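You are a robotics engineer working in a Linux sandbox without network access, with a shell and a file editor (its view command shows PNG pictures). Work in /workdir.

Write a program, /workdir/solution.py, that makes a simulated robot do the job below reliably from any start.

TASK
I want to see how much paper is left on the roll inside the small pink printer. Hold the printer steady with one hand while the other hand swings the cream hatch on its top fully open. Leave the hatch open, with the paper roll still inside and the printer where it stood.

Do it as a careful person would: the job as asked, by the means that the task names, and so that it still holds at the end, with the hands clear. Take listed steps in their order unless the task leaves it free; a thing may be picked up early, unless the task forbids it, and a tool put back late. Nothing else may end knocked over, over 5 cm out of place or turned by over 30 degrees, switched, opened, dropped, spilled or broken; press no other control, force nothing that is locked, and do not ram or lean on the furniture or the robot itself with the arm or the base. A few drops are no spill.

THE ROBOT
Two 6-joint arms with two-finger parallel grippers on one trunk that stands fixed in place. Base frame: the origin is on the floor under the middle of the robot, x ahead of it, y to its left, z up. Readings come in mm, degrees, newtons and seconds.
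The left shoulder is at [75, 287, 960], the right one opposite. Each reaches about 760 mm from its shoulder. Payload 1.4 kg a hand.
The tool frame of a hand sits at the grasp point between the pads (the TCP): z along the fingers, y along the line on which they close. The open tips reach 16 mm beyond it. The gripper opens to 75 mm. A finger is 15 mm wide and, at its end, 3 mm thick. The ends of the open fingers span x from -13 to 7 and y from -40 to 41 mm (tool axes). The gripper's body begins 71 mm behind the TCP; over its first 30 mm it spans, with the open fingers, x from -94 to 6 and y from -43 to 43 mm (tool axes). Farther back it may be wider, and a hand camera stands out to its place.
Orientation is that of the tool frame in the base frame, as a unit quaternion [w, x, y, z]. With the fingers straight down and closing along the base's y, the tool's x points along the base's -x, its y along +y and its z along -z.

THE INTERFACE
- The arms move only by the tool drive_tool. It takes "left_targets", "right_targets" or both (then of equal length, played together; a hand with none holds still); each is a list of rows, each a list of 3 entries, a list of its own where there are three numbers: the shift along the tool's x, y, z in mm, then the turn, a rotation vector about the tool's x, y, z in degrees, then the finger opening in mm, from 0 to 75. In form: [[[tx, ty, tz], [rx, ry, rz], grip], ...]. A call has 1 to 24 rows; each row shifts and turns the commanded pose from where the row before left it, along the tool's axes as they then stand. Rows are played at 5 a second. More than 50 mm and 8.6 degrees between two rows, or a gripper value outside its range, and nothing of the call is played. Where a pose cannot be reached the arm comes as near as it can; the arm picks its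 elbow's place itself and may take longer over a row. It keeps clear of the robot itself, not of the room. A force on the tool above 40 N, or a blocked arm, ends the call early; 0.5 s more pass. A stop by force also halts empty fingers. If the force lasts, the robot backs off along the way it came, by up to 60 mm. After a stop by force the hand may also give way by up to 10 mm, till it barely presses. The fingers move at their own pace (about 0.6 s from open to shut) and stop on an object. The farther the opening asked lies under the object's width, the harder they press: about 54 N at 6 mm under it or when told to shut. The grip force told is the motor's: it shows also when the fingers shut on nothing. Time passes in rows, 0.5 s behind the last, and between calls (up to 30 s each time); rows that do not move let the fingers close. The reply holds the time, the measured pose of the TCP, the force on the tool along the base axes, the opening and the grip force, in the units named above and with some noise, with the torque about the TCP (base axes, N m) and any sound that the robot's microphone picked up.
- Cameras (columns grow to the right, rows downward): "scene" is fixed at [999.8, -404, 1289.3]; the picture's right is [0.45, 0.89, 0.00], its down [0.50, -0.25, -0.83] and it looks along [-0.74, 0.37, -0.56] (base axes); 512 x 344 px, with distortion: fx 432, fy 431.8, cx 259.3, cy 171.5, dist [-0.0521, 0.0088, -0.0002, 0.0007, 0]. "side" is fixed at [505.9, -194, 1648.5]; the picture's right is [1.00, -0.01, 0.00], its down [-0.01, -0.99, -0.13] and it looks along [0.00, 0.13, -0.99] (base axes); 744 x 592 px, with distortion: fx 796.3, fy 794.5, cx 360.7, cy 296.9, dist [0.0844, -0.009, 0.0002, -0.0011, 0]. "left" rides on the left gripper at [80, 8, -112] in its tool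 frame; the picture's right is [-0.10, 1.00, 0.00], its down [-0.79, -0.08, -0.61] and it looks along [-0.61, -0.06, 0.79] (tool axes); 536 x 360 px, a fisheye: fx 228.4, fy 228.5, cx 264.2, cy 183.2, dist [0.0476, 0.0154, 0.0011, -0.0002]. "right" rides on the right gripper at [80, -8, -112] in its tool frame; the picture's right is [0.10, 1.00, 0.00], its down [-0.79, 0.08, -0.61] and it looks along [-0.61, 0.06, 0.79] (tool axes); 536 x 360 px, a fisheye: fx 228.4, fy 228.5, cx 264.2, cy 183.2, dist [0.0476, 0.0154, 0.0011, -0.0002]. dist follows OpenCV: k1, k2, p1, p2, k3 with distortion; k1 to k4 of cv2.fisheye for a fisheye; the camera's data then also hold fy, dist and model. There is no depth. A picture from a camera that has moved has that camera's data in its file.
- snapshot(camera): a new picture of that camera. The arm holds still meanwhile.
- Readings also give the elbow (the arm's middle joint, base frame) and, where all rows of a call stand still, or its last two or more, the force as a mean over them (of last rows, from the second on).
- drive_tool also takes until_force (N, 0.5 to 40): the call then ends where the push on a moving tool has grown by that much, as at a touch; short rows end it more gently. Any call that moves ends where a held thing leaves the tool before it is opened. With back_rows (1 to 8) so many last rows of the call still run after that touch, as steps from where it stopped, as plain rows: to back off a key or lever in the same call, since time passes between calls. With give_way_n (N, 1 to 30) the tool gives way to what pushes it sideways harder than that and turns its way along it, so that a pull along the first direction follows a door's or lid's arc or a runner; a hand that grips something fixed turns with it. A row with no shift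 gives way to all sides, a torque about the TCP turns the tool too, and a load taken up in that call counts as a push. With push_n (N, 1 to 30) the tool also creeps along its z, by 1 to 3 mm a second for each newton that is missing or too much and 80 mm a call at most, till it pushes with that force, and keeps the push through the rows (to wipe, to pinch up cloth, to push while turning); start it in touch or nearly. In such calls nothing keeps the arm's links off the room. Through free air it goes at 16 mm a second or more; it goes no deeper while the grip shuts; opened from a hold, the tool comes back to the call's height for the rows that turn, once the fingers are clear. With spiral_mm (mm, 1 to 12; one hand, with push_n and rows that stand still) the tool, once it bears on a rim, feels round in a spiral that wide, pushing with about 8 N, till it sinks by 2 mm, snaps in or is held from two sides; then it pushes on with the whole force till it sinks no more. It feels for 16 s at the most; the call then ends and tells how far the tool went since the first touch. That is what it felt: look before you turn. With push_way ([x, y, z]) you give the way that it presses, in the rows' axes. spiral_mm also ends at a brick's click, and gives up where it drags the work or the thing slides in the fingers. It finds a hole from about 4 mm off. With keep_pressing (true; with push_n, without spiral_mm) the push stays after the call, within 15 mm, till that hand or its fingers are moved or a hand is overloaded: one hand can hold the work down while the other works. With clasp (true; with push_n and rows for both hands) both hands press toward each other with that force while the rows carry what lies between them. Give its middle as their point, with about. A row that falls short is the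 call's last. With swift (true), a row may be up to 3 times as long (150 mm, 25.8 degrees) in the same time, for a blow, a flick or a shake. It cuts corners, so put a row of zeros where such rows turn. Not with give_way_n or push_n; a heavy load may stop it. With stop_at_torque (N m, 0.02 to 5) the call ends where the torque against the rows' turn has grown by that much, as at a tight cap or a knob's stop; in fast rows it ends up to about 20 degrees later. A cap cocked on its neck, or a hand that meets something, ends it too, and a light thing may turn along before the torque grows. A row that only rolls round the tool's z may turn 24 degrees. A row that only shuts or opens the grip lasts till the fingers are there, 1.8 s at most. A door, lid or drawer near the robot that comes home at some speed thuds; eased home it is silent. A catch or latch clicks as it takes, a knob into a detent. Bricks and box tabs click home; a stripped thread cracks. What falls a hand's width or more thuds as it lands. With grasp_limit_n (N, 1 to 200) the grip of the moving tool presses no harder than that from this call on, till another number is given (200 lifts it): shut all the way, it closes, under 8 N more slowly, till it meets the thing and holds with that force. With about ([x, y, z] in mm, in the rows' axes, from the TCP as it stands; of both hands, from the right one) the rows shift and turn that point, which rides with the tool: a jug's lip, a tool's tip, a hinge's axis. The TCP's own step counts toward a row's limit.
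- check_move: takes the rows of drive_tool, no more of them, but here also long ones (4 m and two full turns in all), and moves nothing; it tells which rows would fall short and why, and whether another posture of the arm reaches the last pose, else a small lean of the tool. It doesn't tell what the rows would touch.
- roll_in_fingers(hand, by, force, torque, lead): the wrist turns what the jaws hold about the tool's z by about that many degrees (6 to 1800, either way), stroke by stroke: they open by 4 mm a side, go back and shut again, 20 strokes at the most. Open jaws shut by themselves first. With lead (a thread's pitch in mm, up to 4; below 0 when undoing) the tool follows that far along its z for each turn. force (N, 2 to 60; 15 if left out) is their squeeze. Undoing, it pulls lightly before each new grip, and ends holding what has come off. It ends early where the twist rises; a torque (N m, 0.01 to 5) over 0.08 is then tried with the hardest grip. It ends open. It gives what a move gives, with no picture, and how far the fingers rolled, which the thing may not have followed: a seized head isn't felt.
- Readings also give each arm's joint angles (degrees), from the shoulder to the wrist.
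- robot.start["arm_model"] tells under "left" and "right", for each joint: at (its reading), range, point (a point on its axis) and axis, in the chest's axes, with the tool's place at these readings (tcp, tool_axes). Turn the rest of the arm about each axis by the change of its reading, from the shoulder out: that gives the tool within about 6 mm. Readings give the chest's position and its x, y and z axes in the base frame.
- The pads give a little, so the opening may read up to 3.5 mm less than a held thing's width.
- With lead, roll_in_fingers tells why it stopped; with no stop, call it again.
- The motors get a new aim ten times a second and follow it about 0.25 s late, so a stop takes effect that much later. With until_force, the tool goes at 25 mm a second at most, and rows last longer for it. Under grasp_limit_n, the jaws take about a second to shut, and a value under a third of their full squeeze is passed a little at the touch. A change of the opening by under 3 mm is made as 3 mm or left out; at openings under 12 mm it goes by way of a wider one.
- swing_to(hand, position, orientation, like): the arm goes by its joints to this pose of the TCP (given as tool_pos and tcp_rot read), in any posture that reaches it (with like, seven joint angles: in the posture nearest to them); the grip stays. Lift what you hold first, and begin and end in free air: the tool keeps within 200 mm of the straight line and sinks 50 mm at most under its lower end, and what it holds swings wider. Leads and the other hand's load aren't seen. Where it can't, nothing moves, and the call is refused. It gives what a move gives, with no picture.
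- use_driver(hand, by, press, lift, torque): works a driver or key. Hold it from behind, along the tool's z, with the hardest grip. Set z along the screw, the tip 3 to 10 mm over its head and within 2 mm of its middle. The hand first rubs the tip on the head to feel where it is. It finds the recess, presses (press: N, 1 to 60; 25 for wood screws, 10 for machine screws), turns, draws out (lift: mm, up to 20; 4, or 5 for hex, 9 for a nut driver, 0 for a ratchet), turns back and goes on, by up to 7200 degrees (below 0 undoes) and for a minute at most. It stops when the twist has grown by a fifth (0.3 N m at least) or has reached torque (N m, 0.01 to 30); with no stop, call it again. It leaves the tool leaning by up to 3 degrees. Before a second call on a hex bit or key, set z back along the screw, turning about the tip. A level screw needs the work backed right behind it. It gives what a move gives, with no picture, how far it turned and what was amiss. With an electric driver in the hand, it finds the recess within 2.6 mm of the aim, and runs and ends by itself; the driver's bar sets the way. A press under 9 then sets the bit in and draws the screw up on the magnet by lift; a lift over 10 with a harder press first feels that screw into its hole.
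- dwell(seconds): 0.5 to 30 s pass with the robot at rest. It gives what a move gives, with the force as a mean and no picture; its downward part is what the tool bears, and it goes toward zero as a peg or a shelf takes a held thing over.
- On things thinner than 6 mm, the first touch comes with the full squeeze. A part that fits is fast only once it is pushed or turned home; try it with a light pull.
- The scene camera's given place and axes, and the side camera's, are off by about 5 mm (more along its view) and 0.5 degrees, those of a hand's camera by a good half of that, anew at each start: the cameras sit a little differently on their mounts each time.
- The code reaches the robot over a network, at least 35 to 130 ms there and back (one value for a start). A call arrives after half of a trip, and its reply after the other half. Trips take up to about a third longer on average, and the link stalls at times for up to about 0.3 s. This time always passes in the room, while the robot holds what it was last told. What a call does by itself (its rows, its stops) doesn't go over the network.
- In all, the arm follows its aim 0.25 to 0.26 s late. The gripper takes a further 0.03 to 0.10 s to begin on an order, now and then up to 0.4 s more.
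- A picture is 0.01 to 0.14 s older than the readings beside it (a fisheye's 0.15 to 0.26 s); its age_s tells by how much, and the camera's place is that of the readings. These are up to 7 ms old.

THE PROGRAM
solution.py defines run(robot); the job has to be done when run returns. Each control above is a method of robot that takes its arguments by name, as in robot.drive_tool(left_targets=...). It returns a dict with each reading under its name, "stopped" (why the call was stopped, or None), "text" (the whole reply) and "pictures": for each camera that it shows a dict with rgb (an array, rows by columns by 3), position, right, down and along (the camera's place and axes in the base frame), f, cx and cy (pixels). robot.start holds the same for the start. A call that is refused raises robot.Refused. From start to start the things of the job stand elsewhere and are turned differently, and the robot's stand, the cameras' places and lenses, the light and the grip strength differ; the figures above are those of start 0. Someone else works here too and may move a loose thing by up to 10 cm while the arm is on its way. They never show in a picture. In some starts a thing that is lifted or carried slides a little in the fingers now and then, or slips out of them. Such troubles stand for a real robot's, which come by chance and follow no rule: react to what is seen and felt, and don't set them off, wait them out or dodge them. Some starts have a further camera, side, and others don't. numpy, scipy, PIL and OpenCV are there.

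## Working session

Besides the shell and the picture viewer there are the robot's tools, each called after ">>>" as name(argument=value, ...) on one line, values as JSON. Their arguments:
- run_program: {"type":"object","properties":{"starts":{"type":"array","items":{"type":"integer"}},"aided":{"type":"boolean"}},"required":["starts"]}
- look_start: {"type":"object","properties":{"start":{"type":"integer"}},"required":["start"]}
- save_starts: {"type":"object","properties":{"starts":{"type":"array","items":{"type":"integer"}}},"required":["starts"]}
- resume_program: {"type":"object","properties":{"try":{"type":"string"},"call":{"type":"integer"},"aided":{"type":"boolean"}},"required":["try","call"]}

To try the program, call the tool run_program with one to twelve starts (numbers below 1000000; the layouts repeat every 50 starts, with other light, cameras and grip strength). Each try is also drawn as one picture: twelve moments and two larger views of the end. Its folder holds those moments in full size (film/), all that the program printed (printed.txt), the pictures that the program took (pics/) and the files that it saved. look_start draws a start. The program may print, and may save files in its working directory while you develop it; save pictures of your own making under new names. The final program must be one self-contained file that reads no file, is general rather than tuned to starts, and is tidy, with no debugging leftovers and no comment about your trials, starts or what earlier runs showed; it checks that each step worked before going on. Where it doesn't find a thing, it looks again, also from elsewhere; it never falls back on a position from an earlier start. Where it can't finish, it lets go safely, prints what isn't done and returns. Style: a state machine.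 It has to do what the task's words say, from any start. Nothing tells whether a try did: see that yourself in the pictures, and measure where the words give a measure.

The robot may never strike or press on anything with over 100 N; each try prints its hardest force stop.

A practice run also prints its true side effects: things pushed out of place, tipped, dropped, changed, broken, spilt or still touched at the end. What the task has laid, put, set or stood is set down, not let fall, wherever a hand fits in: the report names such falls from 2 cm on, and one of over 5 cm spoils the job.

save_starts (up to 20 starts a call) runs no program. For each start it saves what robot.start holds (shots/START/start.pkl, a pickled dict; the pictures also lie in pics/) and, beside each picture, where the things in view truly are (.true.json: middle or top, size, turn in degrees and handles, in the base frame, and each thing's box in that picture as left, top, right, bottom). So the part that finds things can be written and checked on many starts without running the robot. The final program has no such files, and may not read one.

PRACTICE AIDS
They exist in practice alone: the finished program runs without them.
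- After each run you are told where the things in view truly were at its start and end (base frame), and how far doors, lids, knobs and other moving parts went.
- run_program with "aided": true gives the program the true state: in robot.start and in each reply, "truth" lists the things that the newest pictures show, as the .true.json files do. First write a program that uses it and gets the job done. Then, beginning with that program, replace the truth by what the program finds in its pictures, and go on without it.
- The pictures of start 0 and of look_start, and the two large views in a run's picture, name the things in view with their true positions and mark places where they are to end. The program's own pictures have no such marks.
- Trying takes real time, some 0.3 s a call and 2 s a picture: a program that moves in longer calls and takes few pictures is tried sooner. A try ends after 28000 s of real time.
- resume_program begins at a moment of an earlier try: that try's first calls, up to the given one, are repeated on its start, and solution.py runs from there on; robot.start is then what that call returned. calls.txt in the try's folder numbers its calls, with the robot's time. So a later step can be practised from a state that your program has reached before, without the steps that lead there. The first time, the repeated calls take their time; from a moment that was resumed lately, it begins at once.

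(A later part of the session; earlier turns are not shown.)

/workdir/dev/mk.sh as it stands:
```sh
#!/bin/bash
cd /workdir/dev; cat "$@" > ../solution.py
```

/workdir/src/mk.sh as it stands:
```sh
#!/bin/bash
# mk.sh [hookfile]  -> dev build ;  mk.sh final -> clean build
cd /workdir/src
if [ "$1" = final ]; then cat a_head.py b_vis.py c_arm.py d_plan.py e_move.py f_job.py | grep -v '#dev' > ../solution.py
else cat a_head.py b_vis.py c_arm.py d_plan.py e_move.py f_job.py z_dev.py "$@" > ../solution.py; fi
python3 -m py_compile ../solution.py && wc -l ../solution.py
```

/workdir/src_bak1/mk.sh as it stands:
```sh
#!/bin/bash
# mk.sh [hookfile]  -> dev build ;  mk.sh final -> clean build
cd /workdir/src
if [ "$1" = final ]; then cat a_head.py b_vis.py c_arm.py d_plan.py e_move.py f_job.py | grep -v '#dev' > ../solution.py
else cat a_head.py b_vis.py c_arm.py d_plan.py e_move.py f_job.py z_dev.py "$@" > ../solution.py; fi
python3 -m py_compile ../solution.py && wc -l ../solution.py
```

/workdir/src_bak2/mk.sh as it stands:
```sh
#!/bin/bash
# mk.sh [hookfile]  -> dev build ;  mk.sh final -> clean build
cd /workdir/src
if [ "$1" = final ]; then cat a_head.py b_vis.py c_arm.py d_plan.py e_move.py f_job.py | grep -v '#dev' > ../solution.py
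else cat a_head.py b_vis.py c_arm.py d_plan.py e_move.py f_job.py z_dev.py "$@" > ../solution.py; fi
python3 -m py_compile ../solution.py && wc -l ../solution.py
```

```bash
cd /workdir; cat dev/lg.sh; NOS=1 NOL=1 dev/lg.sh 022_start59 | cut -c1-220 | head -150
```

```text
#!/bin/bash
for r in "$@"; do echo "== $r"; grep -v -e routes -e "\['stops so far: [0-9]*'\]" ${NOS:+-e settle} ${NOL:+-e look} /workdir/runs/$r/log.txt | grep -v -e '^ *~' -e '^ *\^' | sed 's/  */ /g; s/\.0,/,/g; s/\[ /[/g; s/ \]/]/g' | cut -c1-200; done
== 022_start59
STATE withdraw
STATE survey
 sight [512 344] 0 0.0 0.91 [557.1 128.4 799.] [0. -0.2 -20.8]
 sight [744 592] 0 0.0 0.97 [560.5 129.9 794.6] [-0.6 -0.2 -21.2]
 sight [536 360] 0 0.0 0.79 [564.7 135. 796.4] [1.7 -2.4 -22.1]
 sight [536 360] 0 0.0 0.76 [561.1 130.1 785.3] [-1.6 -0.7 -20.8]
 angle 0.8 False lid -0.0 d [0 0 0] 0 0
STATE choose
 plan right 90 (62, 70) 105.0 [-39. 10. 6. 64. 95.] cap 13 H 20 clear 8 room 25 slack 267 margin 27 apart 8 lens 117
STATE touch
STATE poise
STATE hold
STATE pinch
TROUBLE the right camera does not show the printer
STATE withdraw
STATE survey
 sight [512 344] 0 0.0 0.87 [557.4 128.5 799.4] [0.1 0.1 -21.1]
 sight [744 592] 0 0.0 0.97 [560.5 129.9 794.7] [-0.6 -0.2 -21.2]
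 sight [536 360] 0 0.0 0.82 [563.8 136.7 797.2] [1.2 -1.8 -22.3]
 sight [536 360] 0 0.0 0.74 [562. 126.9 786.6] [-1.4 -1.1 -21.]
 angle 1.8 False lid -0.0 d [0 0 0] 0 0
STATE choose
 plan right 90 (50, 76) 90.0 [-36. 6. 30. 54. -80.] cap 14 H 19 clear 8 room 37 slack 247 margin 14 apart 7 lens 119
STATE touch
STATE poise
STATE hold
STATE pinch
STATE unlatch
 #94 pull 13.0 ang 5.3 r 59.8 x 5.0 F [-0. -2. 12.] w 27.1 | H [-1. 0. -17.] lid 0.1 d [0 0 1] 0 0
 #97 pull 14.5 ang 6.2 r 60.0 x 5.3 F [-0. -2. 13.] w 27.1 | H [-1. 0. -17.] lid 0.2 d [0 0 1] 0 0
 #100 pull 16.0 ang 6.8 r 59.6 x 5.7 F [-0. -3. 15.] w 27.1 | H [-1. 0. -17.] lid 0.2 d [0 0 1] 0 0
 #103 pull 17.5 ang 7.1 r 59.6 x 6.0 F [-0. -3. 16.] w 27.1 | H [-1. 0. -17.] lid 0.2 d [0 0 1] 0 0
 #106 pull 19.0 ang 7.8 r 59.9 x 6.4 F [-0. -4. 17.] w 27.1 | H [-1. 0. -17.] lid 0.2 d [0 0 1] 0 0
 #109 pull 20.5 ang 7.9 r 59.7 x 6.8 F [-0. -4. 19.] w 27.1 | H [-1. 0. -17.] lid 0.3 d [0 0 1] 0 0
 !! #111 ['stopped in row 2 (right hand): the arm was blocked; the commanded pose is now the measured one']
TROUBLE a move of the right arm ended early: stopped in row 2 (right hand): the arm was blocked; the commanded pose is now the measured one
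STATE withdraw
 !! #112 ['stopped in row 1 (right hand): the held thing left the tool; the commanded pose is now the measured one']
TROUBLE a move of the right arm ended early: stopped in row 1 (right hand): the held thing left the tool; the commanded pose is now the measured one
STATE withdraw
STATE survey
 sight [512 344] 0 0.0 0.67 [564. 121.7 799.5] [-0.1 -0.5 -25.7]
 sight [744 592] 0 0.0 0.70 [567.3 122.6 794.6] [-0.4 -0.2 -26.4]
 sight [536 360] 0 0.0 0.62 [570.9 128.8 797.2] [1.7 -2. -27.5]
 sight [536 360] 0 0.0 0.67 [569.7 123.6 782.3] [-4. -0.4 -26.4]
 angle 65.0 False lid 64.7 d [4 -6 0] -5 0
STATE choose
 plan left [-1.9 60.7 60.4 112.6] 105.0 [-38. 10. 30. 70. -87.] cap 14 H 24 clear 9 room 23 slack 53 margin 37 apart 6 lens 95
STATE touch
STATE poise
STATE hold
STATE nudge
 nudge 56.997868945106916 [0.6 0.7 0.2]
 nudge 68.99840170883019 [1.1 1.1 0.]
 nudge 80.99893447255346 [0.8 0.7 0.2]
 nudge 92.99946723627673 [0.8 0.8 0.]
 nudge 105.0 [0.8 1. -0.1]
STATE withdraw
STATE survey
 sight [512 344] 0 105.0 0.92 [564.8 121.9 800.2] [0.1 0. -26.2]
 sight [744 592] 0 105.0 0.97 [567. 122.6 795.8] [-0.6 -0.1 -26.5]
 sight [536 360] 0 105.0 0.79 [570.7 128.4 797.3] [1.4 -2.1 -28.1]
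 sight [536 360] 0 105.0 0.79 [571. 121.7 784.6] [-2.7 -0.4 -26.5]
 angle 105.0 True lid 105.0 d [4 -6 0] -5 0
STATE report
clock 177.0 calls 172
```

```bash
cd /workdir/src; cat c_arm.py; cat d_plan.py
```

```text
# ---------------------------------------------------------------------------- arms

def finger_points(opening):
    """Points on the skin of both fingers, in the hand frame."""
    return np.array([[x, side * (opening / 2 + 2.6 + 0.3 * max(0, back - 3)), -back]
                     for back in (0, 5, 11, 18, 26, 36, 48, 62)
                     for x in np.linspace(TOE[0], -6 - back, 3 + back // 8)
                     for side in (-1, 1)])


def hand_balls(opening):
    """Balls (x, y, z, radius) that cover a hand and its camera, in the hand frame."""
    finger = [(0, 6, 6), (-1, 16, 7), (-12, 16, 7), (-2, 30, 9), (-15, 30, 9), (-27, 30, 9),
              (-4, 46, 11), (-22, 46, 11), (-41, 46, 11), (-7, 65, 15), (-32, 65, 15), (-58, 65, 15)]
    balls = [[x, side * (opening / 2 + max(1, 0.2 * back - 2)), -back, radius]
             for x, back, radius in finger for side in (-1, 1)]
    balls += [[x, y, -90, 20] for x in (-10, -44, -78) for y in (-30, 0, 30)]
    balls += [[-44, 0, z, 34] for z in (-118, -143, -168, -193)]
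    balls += [[x, 0, -132, radius] for x, radius in ((0, 14), (25, 14), (50, 14), (80, 24))]
    return np.array(balls, float)


def gap(balls, others):
    """The least distance between a set of balls (or each of a stack of sets) and other balls."""
    flat, others = balls.reshape(-1, 4), others.reshape(-1, 4)
    nearest = np.concatenate([(cdist(part[:, :3], others[:, :3]) - others[:, 3]).min(1)
                              for part in np.array_split(flat, len(flat) // 4000 + 1)])
    return (nearest - flat[:, 3]).reshape(balls.shape[:-1]).min(-1)


class Arm:
    """Closed-form kinematics. Joints q: base, shoulder, elbow, wrist pitch, wrist yaw, roll."""

    def __init__(self, start, side):
        model, moving = start["arm_model"][side], [0, 1, 3, 4, 5, 6]
        chest = Frame(np.transpose(start["chest axes"]), start["chest position"])
        points = chest.out(np.array(model["point"])[moving])
        axes = np.array(model["axis"])[moving] @ chest.R.T
        hand = chest @ Frame(np.transpose(model["tool_axes"]), model["tcp"]) @ Frame(np.eye(3), TIP)
        wrist = points[5] + axes[5] * dot(points[4] - points[5], axes[5])
        self.side, self.base = side, np.append(points[0, :2], points[1, 2])
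        self.wrist = hand.into(wrist)
        self.links = np.linalg.norm(np.diff([self.base, *points[1:4], wrist], axis=0), axis=1)
        self.middle = np.zeros(6)
        q = self.joints(hand)
        sense = np.sign(dot(self.skeleton(q)[2], axes))
        ranges = np.array(model["range"])[moving]
        self.middle = q + sense * (ranges.mean(1) - np.array(model["at"])[moving])
        self.travel = np.ptp(ranges, axis=1) / 2
        self.reserve = 0.0                      # reach that plans leave unused; grows where it falls short

    def joints(self, hand):
        """Joint angles for hand poses; the elbow comes out straight where they are too far."""
        offset, upper, lower, last = self.links
        wrist, fingers = hand.out(self.wrist), hand.R[..., 2]
        ahead = unit((wrist - self.base) * [1, 1, 0])
        across = np.cross(Z, ahead)
        link = unit(fingers - across * dot(fingers, across)[..., None])
        pivot = np.cross(link, across)
        span = wrist - last * link - self.base - offset * ahead
        length = np.clip(np.linalg.norm(span, axis=-1), 30, upper + lower - 1e-6)
        shoulder = np.arctan2(dot(span, ahead), span[..., 2]) - np.arccos(
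            (upper ** 2 + length ** 2 - lower ** 2) / (2 * upper * length))
        elbow = np.arccos((length ** 2 - upper ** 2 - lower ** 2) / (2 * upper * lower))
        q = np.stack([np.arctan2(ahead[..., 1], ahead[..., 0]), shoulder, elbow,
                      np.arctan2(dot(link, ahead), link[..., 2]) - shoulder - elbow,
                      np.arctan2(dot(fingers, across), dot(fingers, link)),
                      np.arctan2(-dot(pivot, hand.R[..., 1]), dot(pivot, hand.R[..., 0]))], -1)
        return self.middle + (np.degrees(q) - self.middle + 180) % 360 - 180

    def skeleton(self, q):
        """The hand's pose, and a point on each joint's axis, and those axes."""
        a = np.radians(np.moveaxis(q, -1, 0))[..., None]
        ahead = np.cos(a[0]) * X + np.sin(a[0]) * Y
        across = np.cross(Z, ahead)
        points = [self.base + 0 * ahead, self.base + self.links[0] * ahead]
        for length, pitch in zip(self.links[1:], np.cumsum(a[1:4], axis=0)):
            link = np.sin(pitch) * ahead + np.cos(pitch) * Z
            points.append(points[-1] + length * link)
        pivot = np.cross(link, across)
        z = np.cos(a[4]) * link + np.sin(a[4]) * across
        x = np.cos(a[5]) * pivot + np.sin(a[5]) * np.cross(z, pivot)
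        hand = Frame.placing(np.stack([x, np.cross(z, x), z], -1), self.wrist, points[-1])
        return (hand, np.stack(points + points[-1:], -2),
                np.stack([Z + 0 * ahead, across, across, across, pivot, z], -2))

    def hand(self, q):
        return self.skeleton(q)[0]

    def levers(self, q):
        """Joint torques (N m) per newton at the fingertips, for each base axis."""
        hand, points, axes = self.skeleton(q)
        return np.cross(axes, hand.p[..., None, :] - points) / 1000

    def give(self, q, force):
        """How far beyond q the soft joints must be told to go to exert a force."""
        return np.degrees(self.levers(q) @ force / STIFFNESS)

    def strength(self, q, way=Z):
        """The largest force that the arm is asked for in this posture."""
        give = self.give(q, way)[..., None]
        shift = np.linalg.norm((1000 * np.radians(give) * self.levers(q)).sum(-2), axis=-1)
        twist = np.linalg.norm((give * self.skeleton(q)[2]).sum(-2), axis=-1)
        return np.minimum(np.minimum(MOST_LAG[0] / shift, MOST_LAG[1] / twist), MOST_FORCE)

    def margin(self, q):
        """Degrees left to the nearest joint limit, or to a straight elbow."""
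        return np.minimum((self.travel - abs(q - self.middle)).min(-1), q[..., 2] - LEAST_BEND)

    def within_limits(self, q):
        """The nearest posture that the joints allow, with the arm still pointing the same way."""
        q = q + max(LEAST_BEND - q[2], 0) * np.array([0, -0.5, 1, -0.5, 0, 0])
        return np.clip(q, self.middle - self.travel + 1, self.middle + self.travel - 1)

    def raised(self, q, height):
        return self.within_limits(self.joints(self.hand(q).shifted(height * Z)))

    def slack(self, q):
        """How many millimetres farther the arm could stretch."""
        return self.links[1:3].sum() * (1 - np.cos(np.radians(q[..., 2]) / 2))

    def slack_merit(self, q):
        """What that spare reach is worth to a plan, given that the readings are off."""
        return np.interp(self.slack(q) - self.reserve, [-60, 6, 22, 35, 65], [-50, 0, 14, 18, 22])

    def balls(self, q, opening):
        """Balls that cover the hand and the forearm, in the base frame."""
        hand, points, axes = self.skeleton(q)
        elbow, bend, wrist = (points[..., i, :] for i in (2, 3, 4))
        across, pivot = axes[..., 1, :], axes[..., 4, :]
        arm = [wrist + 40 * pivot, wrist + 70 * pivot, (wrist + bend) / 2 + 15 * pivot,
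               bend + 15 * across, bend - 15 * across, *np.linspace(bend, elbow, 6)[1:]]
        own = hand_balls(opening)
        centres = np.concatenate([hand.out(own[:, :3]), np.stack(arm, -2)], -2)
        radii = np.r_[own[:, 3], 36, 38, 40, [42] * 7]
        return np.concatenate([centres, radii[:, None] + 0 * centres[..., :1]], -1)


# ---------------------------------------------------------------------------- planning

# A way to move the hatch: pose(angle) is the hand's pose, swept are the balls that it passes through.
Way = namedtuple("Way", "name pinched start pose end score swept")
Plan = namedtuple("Plan", "opener holder way hold score")

BODY = [(-52, 52, -32, 86, 0, 52), (-52, 52, 29, 86, 0, 57), (-36, 36, -86, -32, 0, 12)]
CONTROLS = [(-37, -19, -18, -8, 52, 63), (-33, -23, -22, -4, 52, 63),       # dial
            (-7, 7, -22, -8, 52, 55), (14, 34, -21, -12, 52, 58)]           # key, switch
DISPLAY = (-31, 15, 8, 20, 52, 53)
HATCH = [(-46, 46, 30, 86, 53.7, 57), (-14, 14, 24, 30, 55, 57)]
PADDING = np.array([1, 1, 1, 1.2])
STRENGTH_MERIT = ([14, 26, 30], [0, 24, 25])


def distance_to(boxes, points):
    boxes = np.reshape(boxes, (-1, 3, 2))
    beyond = abs(points[..., None, :] - boxes.mean(2)) - np.ptp(boxes, axis=2) / 2
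    return np.linalg.norm(np.maximum(beyond, 0), axis=-1).min(-1)


def distance_to_sweep(points):
    """Distance of points from the room that the hatch and its tab swing through."""
    local = points - HINGE
    radius, aside = np.hypot(local[..., 1], local[..., 2]), abs(local[..., 0])
    return np.minimum(*(np.hypot(np.maximum(radius - r, 0), np.maximum(aside - half, 0))
                        for r, half in ((56, 46), (62, 14))))


def room_around(printer, balls, angle=0.0):
    """Clearance of everything behind the fingers from the printer and from things on the table."""
    bulky = balls[..., balls.reshape(-1, *balls.shape[-2:])[0, :, 3] > 12, :]
    centres = printer.into(bulky[..., :3])
    distance = np.minimum(distance_to(BODY + CONTROLS, centres), centres[..., 2] - 15)
    if angle > 0:
        distance = np.minimum(distance, distance_to(HATCH, hatch_at(angle).into(centres)))
    return (distance - bulky[..., 3]).min(-1)


def shortfall(*pairs):
    """By how much values lie under their least allowed values, in sum."""
    return sum(np.maximum(least - value, 0) for value, least in pairs)


def optimise(rate, low, high):
    """Climbs from the best of many random numbers; rate gives their merit and their shortfall.

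    Returns the best numbers and their score, which is minus infinity where they still fall short.
    """
    def score(values):
        merit, short = rate(values.reshape(-1, len(low)))
        return (merit - 10 * short).reshape(values.shape[:-1])

    random, span = np.random.default_rng(0), np.subtract(high, low)
    values = random.uniform(low, high, (1500, len(low)))
    best = values[np.argsort(-score(values))[:26]]
    for spread in 0.12 * 0.88 ** np.arange(24):
        values = np.clip([best, *random.normal(best, spread * span, (7, *best.shape))], low, high)
        scores = score(values)
        kept = np.argsort(-scores.max(0))[:-1]
        best = values[scores.argmax(0)[kept], kept]
    return best[0], (scores.max() if rate(best[:1])[1][0] < 3 else -np.inf)


def hover(hand, share=1.0):
    """The pose from which a hand looks at its goal and comes down on it, or a share of the way there."""
    up = np.clip(DECK_Z + 55 - hand.p[..., 2:], 20, 55)
    return hand.shifted(share * (up * Z - (80 - up) * hand.R[..., 2]))


def sight_margin(hand):
    """By how many degrees the middle of the printer's top lies inside the picture of a hand's camera."""
    x, y, z = np.moveaxis(dot(np.swapaxes(hand.R, -1, -2), (TOP_MIDDLE - hand.out(LENS))[..., None, :]), -1, 0)
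    return np.minimum(44 - abs(np.degrees(np.arctan2(x, z)) + 38), 55 - abs(np.degrees(np.arctan2(y, np.hypot(x, z)))))


def arrival(arm, above, opening):
    """Balls around an arm as it arrives for its first look, not yet knowing how far off it is."""
    return arm.balls(arm.raised(above, FIRST_LOOK)[None], opening) + [0, 0, 0, 15]


def touching(R, normal, point):
    """The shut fingertips, with axes R, standing on a point of a surface."""
    ends = finger_points(0)[:6]
    weights = np.exp(-2 * (normal @ R) @ ends.T)
    return Frame.placing(R, weights @ ends / weights.sum(-1, keepdims=True), point)


def pinch_pose(heading, tilts, angle):
    """The opening hand with the tab between its toes, in the printer frame, at a hatch angle."""
    ramp = tilts[0] if heading > 0 else 90 - tilts[0]
    toe = [0, 28.6 - 3.9 / np.tan(np.radians(ramp)), DECK_Z]
    shut = Frame.placing(aim(heading, tilts[0]), TOE, toe)
    R = aim(heading, np.interp(angle, [0, HATCH_STOP], tilts))
    return Frame.placing(R, shut.into(TAB), hatch_at(angle).out(TAB))


def pull_way(hand):
    """The direction in which a hand pulls the catch open: up, and a little toward its wrist."""
    return Z - 0.25 * np.sign(hand.R[1, 2]) * Y


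def pinches(arm, printer, angle):
    """The ways in which an arm can take the tab and carry it round, the best for each tilt."""
    best, arc = {}, np.linspace(angle, HATCH_STOP, 8)
    for heading, tilt, more in product((90, -90), (15, 22, 29, 36, 43, 50, 56, 62), (-15, 0, 8, 16, 26)):
        if heading > 0 and tilt < 25:
            continue
        name, pose = (arm.side, heading, tilt), partial(pinch_pose, heading, (tilt, tilt + more))
        q, above = arm.joints(printer @ pose(arc)), arm.joints(printer @ hover(pose(arc)))
        balls, up = arm.balls(q, PINCH_OPENING), printer.R @ pull_way(pose(0))
        strength = arm.strength(q[0], up)
        margins = np.minimum(arm.margin(q), arm.margin(above))
        count = np.cumprod((margins > 3) & (room_around(printer, balls) > 4)).sum()
        pulling = q[0] + np.outer([0.5, 1], arm.give(q[0], strength * (angle == 0) * up))
        if count < 5 or arm.margin(pulling[1]) < 1:
            continue
        score = (arm.slack_merit(q[0]) + 0.2 * min(arm.slack(q[:count]).min(), 22)
                 + 0.6 * min(margins[:count].min(), 12) + np.interp(strength, *STRENGTH_MERIT) - 4 * (count < len(arc))
                 - 0.2 * (HATCH_STOP - arc[count - 1]) - 0.012 * (tilt - (35 if heading > 0 else 28)) ** 2
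                 - 0.04 * abs(more) - 2 * shortfall((sight_margin(hover(pose(angle))), 10)))
        swept = np.concatenate([balls[0:count:2], balls[count - 1:count], arrival(arm, above[0], PINCH_OPENING),
                                arm.balls(np.vstack([above[[0, count - 1]], pulling]), PINCH_OPENING)])
        if name not in best or score > best[name].score:
            best[name] = Way(name, True, pose(angle), pose, arc[count - 1], score, swept)
    return list(best.values())


def nudge_pose(values, angle):
    """The shut fingertips against the inner face of the hatch, from x, heading, tilt and roll."""
    (x, *angles), hatch = values.T, hatch_at(angle)
    return touching(aim(*angles), -hatch.R[:, 2], hatch.out(INNER_FACE) + np.multiply.outer(x, X))


def run_up(pose, angle):
    """Where a nudge begins: short of the hatch, and not under it."""
    start = pose(angle - RUN_UP)
    return start.shifted(-np.maximum(start.p[..., 1:2] + 12 - hatch_at(angle).out(TAB)[1], 0) * Y)


def nudges(arm, printer, angle):
    """The best way, if there is one, for an arm to push on a hatch that already stands well open."""
    def joints(pose):
        start = run_up(pose, angle)
        return np.array([arm.joints(printer @ p) for p in (hover(start), start, pose(angle), pose(HATCH_STOP))])

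    def rate(values):
        pose, hatch, skin = partial(nudge_pose, values), hatch_at(angle), finger_points(0)
        q, start = joints(pose), run_up(pose, angle)
        descent = np.linspace(start.out(skin), hover(start, 0.6).out(skin), 5)
        passing = np.minimum(distance_to(HATCH, hatch.into(descent)).min((0, 2)),
                             distance_to(BODY + CONTROLS, descent[0]).min(1))
        clear = distance_to(HATCH, hatch.into(pose(angle).out(skin[skin[:, 2] < -10]))).min(1)
        room = room_around(printer, arm.balls(q, 0), angle).min(0)
        margin, slack = arm.margin(q).min(0), arm.slack(q).min(0)
        sight = np.minimum(sight_margin(start), sight_margin(hover(start)))
        merit = (arm.slack_merit(q).min(0) + 0.6 * np.minimum(margin, 12) + np.minimum(clear, 6)
                 + np.minimum(passing, 12) + 0.3 * np.minimum(room, 25) - 0.1 * abs(values[:, 0])
                 + 0.04 * np.minimum(start.out(LENS)[:, 2], 180) + 0.5 * np.minimum(sight, 25))
        return merit, shortfall((margin, 4), (slack, 6), (clear, 2), (passing, 9), (room, 8), (sight, 10))

    if angle < 45:
        return []
    values, score = optimise(rate, [-34, -30, 10, -180], [34, 210, 70, 180])
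    pose = partial(nudge_pose, values)
    swept = np.concatenate([arm.balls(joints(pose), 0), arrival(arm, joints(pose)[0], 0)])
    way = Way((arm.side, "nudge"), False, run_up(pose, angle), pose, HATCH_STOP, score, swept)
    return [way] if np.isfinite(score) else []


def hold_pose(values):
    """The shut fingertips standing on the deck, from x, y, heading, tilt and roll."""
    x, y, *angles = values.T
    return touching(aim(*angles), Z, np.stack([x, y, DECK_Z + 0 * x], -1))


def bearable_pull(x, y, press):
    """The pull on the tab at which the printer, pressed down at x, y, tips sideways or forward."""
    return np.minimum(10 + press * (48 - abs(x)) / 62, 2.7 + press * (82 + y) / 108)


def best_hold(arm, printer, angle, swept):
    """Where and how an arm best presses on the bare deck, clear of the other hand's way."""
    def rate(values):
        poses = hold_pose(values)
        q = arm.joints(printer @ poses)
        press, balls, skin = arm.strength(q), arm.balls(q, 0), poses.out(finger_points(0))
        margin = np.min([arm.margin(j) for j in (q, q - press[:, None] * arm.give(q, Z),
                                                 arm.joints(printer @ hover(poses)))], axis=0)
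        clear = np.minimum(distance_to(CONTROLS + BODY[1:], skin), distance_to_sweep(skin)).min(1)
        room, slack = room_around(printer, balls, angle), arm.slack(q)
        apart, lens = gap(balls * PADDING, swept * PADDING), poses.out(LENS)[:, 2]
        merit = (3.5 * np.minimum(bearable_pull(*values.T[:2], press), 20 if angle == 0 else 14)
                 + 2 * np.minimum(clear, 8) + 0.2 * np.minimum(room, 25) + arm.slack_merit(q)
                 + 0.6 * np.minimum(margin, 14) + np.interp(lens, [40, 90, 115], [-15, 0, 2])
                 - 0.08 * (15 - np.clip(apart, 0, 15)) ** 2)
        DEV.parts = dict(cap=bearable_pull(*values.T[:2], press), H=press, clear=clear, room=room, slack=slack, margin=margin, apart=apart, lens=poses.out(LENS)[:, 2]) #dev
        return merit, shortfall((margin, 4), (slack, 6), (clear, 5), (room, 5), (apart, 1),
                                (distance_to(DISPLAY, skin).min(1), 1))

    toward = -printer.into(arm.base)
    heading = np.degrees(np.arctan2(toward[1], toward[0]))
    values, score = optimise(rate, [-39, -2, heading - 110, 15, -125], [39, 18, heading + 110, 70, 125])
    DEV.best[score] = str(values.round()) + ' '.join(' %s %.0f' % (k, v[0]) for k, v in DEV.parts.items()) #dev
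    return hold_pose(values), score


def make_plan(hands, angle, failed):
    """Shares out the two roles so that both arms reach and keep clear of each other."""
    plans = []
    for opener, holder in permutations(hands):
        ways = pinches(opener.arm, opener.printer, angle) + nudges(opener.arm, opener.printer, angle)
        ways = [way._replace(score=way.score - 15 * failed.count(way.name)) for way in ways]
        for way in sorted(ways, key=lambda w: -w.score)[:7]:
            hold, score = best_hold(holder.arm, holder.printer, angle, way.swept)
            if np.isfinite(score):
                wrists = [(h.printer @ pose).out(h.arm.wrist) for h, pose in ((opener, way.start), (holder, hold))]
                crossed = max(dot(wrists[0] - wrists[1], unit(holder.arm.base - opener.arm.base)), 0)
                plans.append(Plan(opener, holder, way, hold, score + way.score - 0.12 * crossed))
                DEV.best[plans[-1].score] = DEV.best[score] #dev
    return max(plans, key=lambda plan: plan.score, default=None)
```

```bash
cd /workdir/src; ./mk.sh final; grep -n -e DEV -e OPT -e truth ../solution.py; cmp ../solution.py ../good_021.py && echo same
```

```text
1274 ../solution.py
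same
```

>>> run_program(starts=[200,203,205,206,207,208,210,212,214,215,216,217])

```text
start 200: the program ran to its end; ended at 86 s after 81 calls; force stops 0; side effects: none; picture: runs/023_start200/film.png
truly, at the start (base frame, mm): thermal printer middle [576.0, -91.0, 778.0], turned -111.0 degrees; thermal printer lid middle [629.0, -112.0, 805.0], turned to -0.0 degrees (shut 0.0, open 105.0); thermal printer power switch middle [553.0, -103.0, 805.0], slid to 0.0 (shut 0.0, open 10.0); print key middle [562.0, -86.0, 802.0], slid to -0.0 (shut 0.0, open 2.0); thermal printer design dial middle [574.0, -60.0, 807.0], turned to -0.0 degrees (shut -45.0, open 45.0)
truly, at the end (base frame, mm): thermal printer middle [576.0, -91.0, 778.0], turned -111.0 degrees; thermal printer lid middle [665.0, -125.0, 831.0], turned to 105.0 degrees (shut 0.0, open 105.0); thermal printer power switch middle [553.0, -103.0, 805.0], slid to 0.0 (shut 0.0, open 10.0); print key middle [562.0, -86.0, 802.0], slid to -0.0 (shut 0.0, open 2.0); thermal printer design dial middle [574.0, -60.0, 807.0], turned to -0.0 degrees (shut -45.0, open 45.0)
truly, parts that move: thermal printer lid turns from 0 (shut) to 105 (open) degrees: -0 at the start, -0 to 105 on the way, 105 at the end; thermal printer power switch slides from 0 (shut) to 10 (open) mm: 0 at the start, 0 to 0 on the way, 0 at the end; print key slides from 0 (shut) to 2 (open) mm: -0 at the start, -0 to -0 on the way, -0 at the end; thermal printer design dial turns from -45 (shut) to 45 (open) degrees: -0 at the start, -0 to -0 on the way, -0 at the end
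Done: the hatch is fully open, the roll is inside and the printer is where it stood.

start 203: the program ran to its end; ended at 86 s after 74 calls; force stops 0; side effects: none; picture: runs/023_start203/film.png
truly, at the start (base frame, mm): thermal printer middle [609.0, 58.0, 778.0], turned 105.0 degrees; thermal printer lid middle [554.0, 43.0, 805.0], turned to -0.0 degrees (shut 0.0, open 105.0); thermal printer power switch middle [621.0, 81.0, 805.0], slid to 0.0 (shut 0.0, open 10.0); print key middle [624.0, 62.0, 802.0], slid to -0.0 (shut 0.0, open 2.0); thermal printer design dial middle [629.0, 34.0, 807.0], turned to -0.0 degrees (shut -45.0, open 45.0)
truly, at the end (base frame, mm): thermal printer middle [611.0, 58.0, 778.0], turned 106.0 degrees; thermal printer lid middle [519.0, 32.0, 831.0], turned to 105.0 degrees (shut 0.0, open 105.0)
truly, parts that move: thermal printer lid turns from 0 (shut) to 105 (open) degrees: -0 at the start, -0 to 105 on the way, 105 at the end; thermal printer power switch slides from 0 (shut) to 10 (open) mm: 0 at the start, 0 to 0 on the way, 0 at the end; print key slides from 0 (shut) to 2 (open) mm: -0 at the start, -0 to -0 on the way, -0 at the end; thermal printer design dial turns from -45 (shut) to 45 (open) degrees: -0 at the start, -0 to -0 on the way, 0 at the end; october page turns from 0 (shut) to 178 (open) degrees: -0 at the start, -0 to -0 on the way, -0 at the end; blank page turns from 0 (shut) to 178 (open) degrees: -0 at the start, -0 to -0 on the way, -0 at the end; tracker page turns from 0 (shut) to 124 (open) degrees: -0.3 at the start, -0.3 to -0.3 on the way, -0.3 at the end; tracker page fold turns from 0 (shut) to 60 (open) degrees: 0 at the start, 0 to 0 on the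 way, 0 at the end
Done: the hatch is fully open, the roll is inside and the printer is where it stood.

start 205: the program ran to its end; ended at 75 s after 71 calls; force stops 0; side effects: none; picture: runs/023_start205/film.png
truly, at the start (base frame, mm): thermal printer middle [599.0, 35.0, 778.0], turned 125.0 degrees; thermal printer lid middle [552.0, 2.0, 805.0], turned to -0.0 degrees (shut 0.0, open 105.0); thermal printer power switch middle [602.0, 60.0, 805.0], slid to 0.0 (shut 0.0, open 10.0); print key middle [611.0, 44.0, 802.0], slid to -0.0 (shut 0.0, open 2.0); thermal printer design dial middle [626.0, 19.0, 807.0], turned to -0.0 degrees (shut -45.0, open 45.0)
truly, at the end (base frame, mm): thermal printer middle [600.0, 35.0, 778.0], turned 126.0 degrees; thermal printer lid middle [522.0, -20.0, 831.0], turned to 105.0 degrees (shut 0.0, open 105.0)
truly, parts that move: thermal printer lid turns from 0 (shut) to 105 (open) degrees: -0 at the start, -0 to 105 on the way, 105 at the end; thermal printer power switch slides from 0 (shut) to 10 (open) mm: 0 at the start, 0 to 0 on the way, 0 at the end; print key slides from 0 (shut) to 2 (open) mm: -0 at the start, -0 to -0 on the way, -0 at the end; thermal printer design dial turns from -45 (shut) to 45 (open) degrees: -0 at the start, -0 to -0 on the way, -0 at the end; october page turns from 0 (shut) to 178 (open) degrees: -0 at the start, -0 to -0 on the way, -0 at the end; blank page turns from 0 (shut) to 178 (open) degrees: -0 at the start, -0 to -0 on the way, -0 at the end; tracker page turns from 0 (shut) to 124 (open) degrees: -0.3 at the start, -0.3 to -0.3 on the way, -0.3 at the end; tracker page fold turns from 0 (shut) to 60 (open) degrees: 0 at the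 start, 0 to 0 on the way, 0 at the end
Done: the hatch is fully open, the roll is inside and the printer is where it stood.

start 206: the program ran to its end; ended at 75 s after 69 calls; force stops 0; side effects: none; picture: runs/023_start206/film.png
truly, at the start (base frame, mm): thermal printer middle [506.0, -47.0, 778.0], turned 166.0 degrees; thermal printer lid middle [492.0, -102.0, 805.0], turned to -0.0 degrees (shut 0.0, open 105.0); thermal printer power switch middle [492.0, -26.0, 805.0], slid to 0.0 (shut 0.0, open 10.0); print key middle [510.0, -32.0, 802.0], slid to -0.0 (shut 0.0, open 2.0); thermal printer design dial middle [536.0, -41.0, 807.0], turned to -0.0 degrees (shut -45.0, open 45.0)
truly, at the end (base frame, mm): thermal printer middle [506.0, -47.0, 778.0], turned 166.0 degrees; thermal printer lid middle [482.0, -139.0, 831.0], turned to 105.0 degrees (shut 0.0, open 105.0); paper roll middle [493.0, -99.0, 779.0], turned 166.0 degrees; thermal printer power switch middle [492.0, -26.0, 805.0], slid to 0.0 (shut 0.0, open 10.0); print key middle [510.0, -32.0, 802.0], slid to -0.0 (shut 0.0, open 2.0); thermal printer design dial middle [536.0, -41.0, 807.0], turned to 0.0 degrees (shut -45.0, open 45.0)
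truly, parts that move: thermal printer lid turns from 0 (shut) to 105 (open) degrees: -0 at the start, -0 to 105 on the way, 105 at the end; thermal printer power switch slides from 0 (shut) to 10 (open) mm: 0 at the start, 0 to 0 on the way, 0 at the end; print key slides from 0 (shut) to 2 (open) mm: -0 at the start, -0 to -0 on the way, -0 at the end; thermal printer design dial turns from -45 (shut) to 45 (open) degrees: -0 at the start, -0 to -0 on the way, 0 at the end; october page turns from 0 (shut) to 178 (open) degrees: -0 at the start, -0 to -0 on the way, -0 at the end; blank page turns from 0 (shut) to 178 (open) degrees: -0 at the start, -0 to -0 on the way, -0 at the end
Done: the hatch is fully open, the roll is inside and the printer is where it stood.

start 207: the program ran to its end; ended at 84 s after 81 calls; force stops 0; side effects: none; picture: runs/023_start207/film.png
truly, at the start (base frame, mm): thermal printer middle [492.0, -3.0, 778.0], turned 143.0 degrees; thermal printer lid middle [458.0, -48.0, 805.0], turned to -0.0 degrees (shut 0.0, open 105.0); thermal printer power switch middle [487.0, 22.0, 805.0], slid to 0.0 (shut 0.0, open 10.0); print key middle [501.0, 9.0, 802.0], slid to -0.0 (shut 0.0, open 2.0); thermal printer design dial middle [522.0, -9.0, 807.0], turned to -0.0 degrees (shut -45.0, open 45.0)
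truly, at the end (base frame, mm): thermal printer middle [492.0, -3.0, 778.0], turned 143.0 degrees; thermal printer lid middle [435.0, -79.0, 831.0], turned to 105.0 degrees (shut 0.0, open 105.0); thermal printer power switch middle [487.0, 22.0, 805.0], slid to 0.0 (shut 0.0, open 10.0); paper roll middle [460.0, -46.0, 779.0], turned 143.0 degrees; print key middle [501.0, 9.0, 802.0], slid to -0.0 (shut 0.0, open 2.0); thermal printer design dial middle [522.0, -9.0, 807.0], turned to -0.0 degrees (shut -45.0, open 45.0)
truly, parts that move: thermal printer lid turns from 0 (shut) to 105 (open) degrees: -0 at the start, -0 to 105 on the way, 105 at the end; thermal printer power switch slides from 0 (shut) to 10 (open) mm: 0 at the start, 0 to 0 on the way, 0 at the end; print key slides from 0 (shut) to 2 (open) mm: -0 at the start, -0 to -0 on the way, -0 at the end; thermal printer design dial turns from -45 (shut) to 45 (open) degrees: -0 at the start, -0 to -0 on the way, -0 at the end; october page turns from 0 (shut) to 178 (open) degrees: -0 at the start, -0 to -0 on the way, -0 at the end; blank page turns from 0 (shut) to 178 (open) degrees: -0 at the start, -0 to -0 on the way, -0 at the end
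Done: the hatch is fully open, the roll is inside and the printer is where it stood.

start 208: the program ran to its end; ended at 83 s after 73 calls; force stops 0; side effects: none; picture: runs/023_start208/film.png
truly, at the start (base frame, mm): thermal printer middle [461.0, 0.0, 778.0], turned 157.0 degrees; thermal printer lid middle [439.0, -53.0, 805.0], turned to -0.0 degrees (shut 0.0, open 105.0); thermal printer power switch middle [450.0, 23.0, 805.0], slid to 0.0 (shut 0.0, open 10.0); print key middle [467.0, 13.0, 802.0], slid to -0.0 (shut 0.0, open 2.0); thermal printer design dial middle [492.0, 0.0, 807.0], turned to 0.0 degrees (shut -45.0, open 45.0)
truly, at the end (base frame, mm): thermal printer middle [461.0, 0.0, 778.0], turned 157.0 degrees; thermal printer lid middle [423.0, -88.0, 831.0], turned to 105.0 degrees (shut 0.0, open 105.0); thermal printer power switch middle [450.0, 23.0, 805.0], slid to 0.0 (shut 0.0, open 10.0); paper roll middle [440.0, -50.0, 779.0], turned 157.0 degrees; print key middle [467.0, 13.0, 802.0], slid to -0.0 (shut 0.0, open 2.0); thermal printer design dial middle [492.0, 0.0, 807.0], turned to 0.0 degrees (shut -45.0, open 45.0)
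truly, parts that move: thermal printer lid turns from 0 (shut) to 105 (open) degrees: -0 at the start, -0 to 105 on the way, 105 at the end; thermal printer power switch slides from 0 (shut) to 10 (open) mm: 0 at the start, 0 to 0 on the way, 0 at the end; print key slides from 0 (shut) to 2 (open) mm: -0 at the start, -0 to -0 on the way, -0 at the end; thermal printer design dial turns from -45 (shut) to 45 (open) degrees: 0 at the start, 0 to 0 on the way, 0 at the end; october page turns from 0 (shut) to 178 (open) degrees: -0 at the start, -0 to -0 on the way, -0 at the end; blank page turns from 0 (shut) to 178 (open) degrees: -0 at the start, -0 to -0 on the way, -0 at the end; tracker page turns from 0 (shut) to 124 (open) degrees: -0.3 at the start, -0.3 to -0.3 on the way, -0.3 at the end
Done: the hatch is fully open, the roll is inside and the printer is where it stood.

start 210: the program ran to its end; ended at 75 s after 67 calls; force stops 0; side effects: none; picture: runs/023_start210/film.png
truly, at the start (base frame, mm): thermal printer middle [460.0, 44.0, 778.0], turned -138.0 degrees; thermal printer lid middle [498.0, 1.0, 805.0], turned to -0.0 degrees (shut 0.0, open 105.0); thermal printer power switch middle [435.0, 43.0, 805.0], slid to 0.0 (shut 0.0, open 10.0); print key middle [450.0, 55.0, 802.0], slid to -0.0 (shut 0.0, open 2.0); thermal printer design dial middle [472.0, 72.0, 807.0], turned to 0.0 degrees (shut -45.0, open 45.0)
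truly, at the end (base frame, mm): thermal printer middle [460.0, 44.0, 778.0], turned -138.0 degrees; thermal printer lid middle [524.0, -26.0, 831.0], turned to 105.0 degrees (shut 0.0, open 105.0); thermal printer design dial middle [472.0, 72.0, 807.0], turned to 0.0 degrees (shut -45.0, open 45.0); print key middle [450.0, 55.0, 802.0], slid to -0.0 (shut 0.0, open 2.0); thermal printer power switch middle [435.0, 44.0, 805.0], slid to 0.0 (shut 0.0, open 10.0)
truly, parts that move: thermal printer lid turns from 0 (shut) to 105 (open) degrees: -0 at the start, -0 to 105 on the way, 105 at the end; thermal printer power switch slides from 0 (shut) to 10 (open) mm: 0 at the start, 0 to 0 on the way, 0 at the end; print key slides from 0 (shut) to 2 (open) mm: -0 at the start, -0 to -0 on the way, -0 at the end; thermal printer design dial turns from -45 (shut) to 45 (open) degrees: 0 at the start, 0 to 0 on the way, 0 at the end; october page turns from 0 (shut) to 178 (open) degrees: -0 at the start, -0 to -0 on the way, -0 at the end; blank page turns from 0 (shut) to 178 (open) degrees: -0 at the start, -0 to -0 on the way, -0 at the end
Done: the hatch is fully open, the roll is inside and the printer is where it stood.

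start 212: the program ran to its end; ended at 99 s after 85 calls; force stops 0; side effects: none; picture: runs/023_start212/film.png
truly, at the start (base frame, mm): thermal printer middle [531.0, 58.0, 778.0], turned 118.0 degrees; thermal printer lid middle [481.0, 31.0, 805.0], turned to -0.0 degrees (shut 0.0, open 105.0); thermal printer design dial middle [555.0, 40.0, 807.0], turned to -0.0 degrees (shut -45.0, open 45.0); thermal printer power switch middle [537.0, 83.0, 805.0], slid to 0.0 (shut 0.0, open 10.0); print key middle [544.0, 65.0, 802.0], slid to -0.0 (shut 0.0, open 2.0)
truly, at the end (base frame, mm): thermal printer middle [531.0, 58.0, 778.0], turned 118.0 degrees; thermal printer lid middle [447.0, 13.0, 831.0], turned to 105.0 degrees (shut 0.0, open 105.0); thermal printer power switch middle [537.0, 83.0, 805.0], slid to 0.0 (shut 0.0, open 10.0); print key middle [544.0, 65.0, 802.0], slid to -0.0 (shut 0.0, open 2.0); paper roll middle [483.0, 33.0, 779.0], turned 118.0 degrees; thermal printer design dial middle [555.0, 40.0, 807.0], turned to -0.0 degrees (shut -45.0, open 45.0)
truly, parts that move: thermal printer lid turns from 0 (shut) to 105 (open) degrees: -0 at the start, -0 to 105 on the way, 105 at the end; thermal printer design dial turns from -45 (shut) to 45 (open) degrees: -0 at the start, -0 to -0 on the way, -0 at the end; thermal printer power switch slides from 0 (shut) to 10 (open) mm: 0 at the start, 0 to 0 on the way, 0 at the end; print key slides from 0 (shut) to 2 (open) mm: -0 at the start, -0 to -0 on the way, -0 at the end; october page turns from 0 (shut) to 178 (open) degrees: -0 at the start, -0 to -0 on the way, -0 at the end; blank page turns from 0 (shut) to 178 (open) degrees: -0 at the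 start, -0 to -0 on the way, -0 at the end
Done: the hatch is fully open, the roll is inside and the printer is where it stood.

start 214: the program ran to its end; ended at 73 s after 67 calls; force stops 0; side effects: none; picture: runs/023_start214/film.png
truly, at the start (base frame, mm): thermal printer middle [482.0, 20.0, 778.0], turned -18.0 degrees; thermal printer lid middle [500.0, 74.0, 805.0], turned to -0.0 degrees (shut 0.0, open 105.0); thermal printer design dial middle [452.0, 16.0, 807.0], turned to -0.0 degrees (shut -45.0, open 45.0); print key middle [478.0, 6.0, 802.0], slid to -0.0 (shut 0.0, open 2.0); thermal printer power switch middle [495.0, -2.0, 805.0], slid to 0.0 (shut 0.0, open 10.0)
truly, at the end (base frame, mm): thermal printer middle [482.0, 20.0, 778.0], turned -19.0 degrees; thermal printer lid middle [513.0, 110.0, 831.0], turned to 105.0 degrees (shut 0.0, open 105.0); paper roll middle [500.0, 71.0, 779.0], turned -19.0 degrees; thermal printer design dial middle [452.0, 16.0, 807.0], turned to -0.0 degrees (shut -45.0, open 45.0); print key middle [478.0, 5.0, 802.0], slid to -0.0 (shut 0.0, open 2.0); thermal printer power switch middle [495.0, -3.0, 805.0], slid to 0.0 (shut 0.0, open 10.0)
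truly, parts that move: thermal printer lid turns from 0 (shut) to 105 (open) degrees: -0 at the start, -0 to 105 on the way, 105 at the end; thermal printer design dial turns from -45 (shut) to 45 (open) degrees: -0 at the start, -0 to -0 on the way, -0 at the end; print key slides from 0 (shut) to 2 (open) mm: -0 at the start, -0 to -0 on the way, -0 at the end; thermal printer power switch slides from 0 (shut) to 10 (open) mm: 0 at the start, 0 to 0 on the way, 0 at the end; october page turns from 0 (shut) to 178 (open) degrees: -0 at the start, -0 to -0 on the way, -0 at the end; blank page turns from 0 (shut) to 178 (open) degrees: -0 at the start, -0 to -0 on the way, -0 at the end; tracker page turns from 0 (shut) to 124 (open) degrees: -0.3 at the start, -0.3 to -0.3 on the way, -0.3 at the end; tracker page fold turns from 0 (shut) to 60 (open) degrees: 0 at the start, 0 to 0 on the way, 0 at the end
Done: the hatch is fully open, the roll is inside and the printer is where it stood.

start 215: the program ran to its end; ended at 121 s after 106 calls; force stops 0; side effects: none; picture: runs/023_start215/film.png
truly, at the start (base frame, mm): thermal printer middle [591.0, 69.0, 778.0], turned -53.0 degrees; thermal printer lid middle [636.0, 104.0, 805.0], turned to -0.0 degrees (shut 0.0, open 105.0); thermal printer design dial middle [563.0, 83.0, 807.0], turned to -0.0 degrees (shut -45.0, open 45.0); print key middle [579.0, 60.0, 802.0], slid to -0.0 (shut 0.0, open 2.0); thermal printer power switch middle [589.0, 44.0, 805.0], slid to 0.0 (shut 0.0, open 10.0)
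truly, at the end (base frame, mm): thermal printer middle [590.0, 66.0, 778.0], turned -55.0 degrees; thermal printer lid middle [668.0, 120.0, 831.0], turned to 105.0 degrees (shut 0.0, open 105.0); thermal printer design dial middle [563.0, 81.0, 807.0], turned to -0.0 degrees (shut -45.0, open 45.0); print key middle [578.0, 57.0, 802.0], slid to -0.0 (shut 0.0, open 2.0)
truly, parts that move: thermal printer lid turns from 0 (shut) to 105 (open) degrees: -0 at the start, -0 to 105 on the way, 105 at the end; thermal printer design dial turns from -45 (shut) to 45 (open) degrees: -0 at the start, -0 to -0 on the way, -0 at the end; print key slides from 0 (shut) to 2 (open) mm: -0 at the start, -0 to -0 on the way, -0 at the end; thermal printer power switch slides from 0 (shut) to 10 (open) mm: 0 at the start, 0 to 0 on the way, 0 at the end; october page turns from 0 (shut) to 178 (open) degrees: -0 at the start, -0 to -0 on the way, -0 at the end; blank page turns from 0 (shut) to 178 (open) degrees: -0 at the start, -0 to -0 on the way, -0 at the end
Done: the hatch is fully open, the roll is inside and the printer is where it stood.

start 216: the program ran to its end; ended at 81 s after 73 calls; force stops 0; side effects: none; picture: runs/023_start216/film.png
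truly, at the start (base frame, mm): thermal printer middle [590.0, 126.0, 778.0], turned 99.0 degrees; thermal printer lid middle [533.0, 118.0, 805.0], turned to -0.0 degrees (shut 0.0, open 105.0); thermal printer power switch middle [604.0, 148.0, 805.0], slid to 0.0 (shut 0.0, open 10.0); print key middle [604.0, 129.0, 802.0], slid to -0.0 (shut 0.0, open 2.0); thermal printer design dial middle [607.0, 101.0, 807.0], turned to -0.0 degrees (shut -45.0, open 45.0)
truly, at the end (base frame, mm): thermal printer middle [590.0, 126.0, 778.0], turned 99.0 degrees; thermal printer lid middle [496.0, 111.0, 831.0], turned to 105.0 degrees (shut 0.0, open 105.0); paper roll middle [537.0, 118.0, 779.0], turned 99.0 degrees; thermal printer power switch middle [604.0, 148.0, 805.0], slid to 0.0 (shut 0.0, open 10.0); print key middle [605.0, 129.0, 802.0], slid to -0.0 (shut 0.0, open 2.0); thermal printer design dial middle [607.0, 101.0, 807.0], turned to 0.0 degrees (shut -45.0, open 45.0)
truly, parts that move: thermal printer lid turns from 0 (shut) to 105 (open) degrees: -0 at the start, -0 to 105 on the way, 105 at the end; thermal printer power switch slides from 0 (shut) to 10 (open) mm: 0 at the start, 0 to 0 on the way, 0 at the end; print key slides from 0 (shut) to 2 (open) mm: -0 at the start, -0 to -0 on the way, -0 at the end; thermal printer design dial turns from -45 (shut) to 45 (open) degrees: -0 at the start, -0 to -0 on the way, 0 at the end; october page turns from 0 (shut) to 178 (open) degrees: -0 at the start, -0 to -0 on the way, -0 at the end; blank page turns from 0 (shut) to 178 (open) degrees: -0 at the start, -0 to -0 on the way, -0 at the end
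Done: the hatch is fully open, the roll is inside and the printer is where it stood.

start 217: the program ran to its end; ended at 134 s after 115 calls; force stops 0; side effects: none; picture: runs/023_start217/film.png
truly, at the start (base frame, mm): thermal printer middle [552.0, 94.0, 778.0], turned -154.0 degrees; thermal printer lid middle [577.0, 43.0, 805.0], turned to -0.0 degrees (shut 0.0, open 105.0); thermal printer power switch middle [527.0, 101.0, 805.0], slid to 0.0 (shut 0.0, open 10.0); print key middle [545.0, 108.0, 802.0], slid to -0.0 (shut 0.0, open 2.0); thermal printer design dial middle [571.0, 118.0, 807.0], turned to -0.0 degrees (shut -45.0, open 45.0)
truly, at the end (base frame, mm): thermal printer middle [552.0, 96.0, 778.0], turned -152.0 degrees; thermal printer lid middle [596.0, 11.0, 831.0], turned to 105.0 degrees (shut 0.0, open 105.0); thermal printer power switch middle [527.0, 102.0, 805.0], slid to 0.0 (shut 0.0, open 10.0); print key middle [545.0, 109.0, 802.0], slid to -0.0 (shut 0.0, open 2.0); thermal printer design dial middle [571.0, 120.0, 807.0], turned to 0.0 degrees (shut -45.0, open 45.0)
truly, parts that move: thermal printer lid turns from 0 (shut) to 105 (open) degrees: -0 at the start, -0 to 105 on the way, 105 at the end; thermal printer power switch slides from 0 (shut) to 10 (open) mm: 0 at the start, 0 to 0 on the way, 0 at the end; print key slides from 0 (shut) to 2 (open) mm: -0 at the start, -0 to -0 on the way, -0 at the end; thermal printer design dial turns from -45 (shut) to 45 (open) degrees: -0 at the start, -0 to -0 on the way, 0 at the end; october page turns from 0 (shut) to 178 (open) degrees: -0 at the start, -0 to -0 on the way, -0 at the end; blank page turns from 0 (shut) to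 178 (open) degrees: -0 at the start, -0 to -0 on the way, -0 at the end
Step unlatch failed: a move of the left arm ended early: stopped in row 2 (left hand): the arm was blocked; the commanded pose is now the measured one.
Step withdraw failed: a move of the left arm ended early: stopped in row 1 (left hand): the held thing left the tool; the commanded pose is now the measured one.
Done: the hatch is fully open, the roll is inside and the printer is where it stood.
```

```bash
cd /workdir; ls runs/023_start217 runs/023_start217/film; sed -n 50,80p runs/023_start217/calls.txt | cut -c1-260
```

```text
runs/023_start217:
calls.txt
film
film.png
pics
printed.txt
solution.py

runs/023_start217/film:
00_0s.png
01_17s.png
02_28s.png
03_39s.png
04_50s.png
05_61s.png
06_77s.png
07_96s.png
08_107s.png
09_120s.png
10_133s.png
11_134s.png
50 53.1 s snapshot
51 54.3 s drive_tool
52 54.5 s snapshot
53 55.7 s drive_tool
54 55.8 s snapshot
55 57.2 s drive_tool
56 57.3 s snapshot
57 59.0 s drive_tool
58 60.0 s drive_tool
59 60.8 s drive_tool
60 62.2 s drive_tool
61 64.1 s drive_tool
62 64.9 s drive_tool
63 68.0 s drive_tool
64 68.9 s drive_tool
65 70.7 s drive_tool
66 75.0 s drive_tool
67 75.9 s swing_to
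68 76.8 s swing_to
69 76.9 s snapshot
70 77.2 s snapshot
71 77.4 s snapshot
72 77.7 s snapshot
73 90.8 s drive_tool
74 90.9 s snapshot
75 92.3 s drive_tool
76 92.4 s snapshot
77 93.6 s drive_tool
78 93.7 s snapshot
79 94.6 s drive_tool
80 94.8 s snapshot
```

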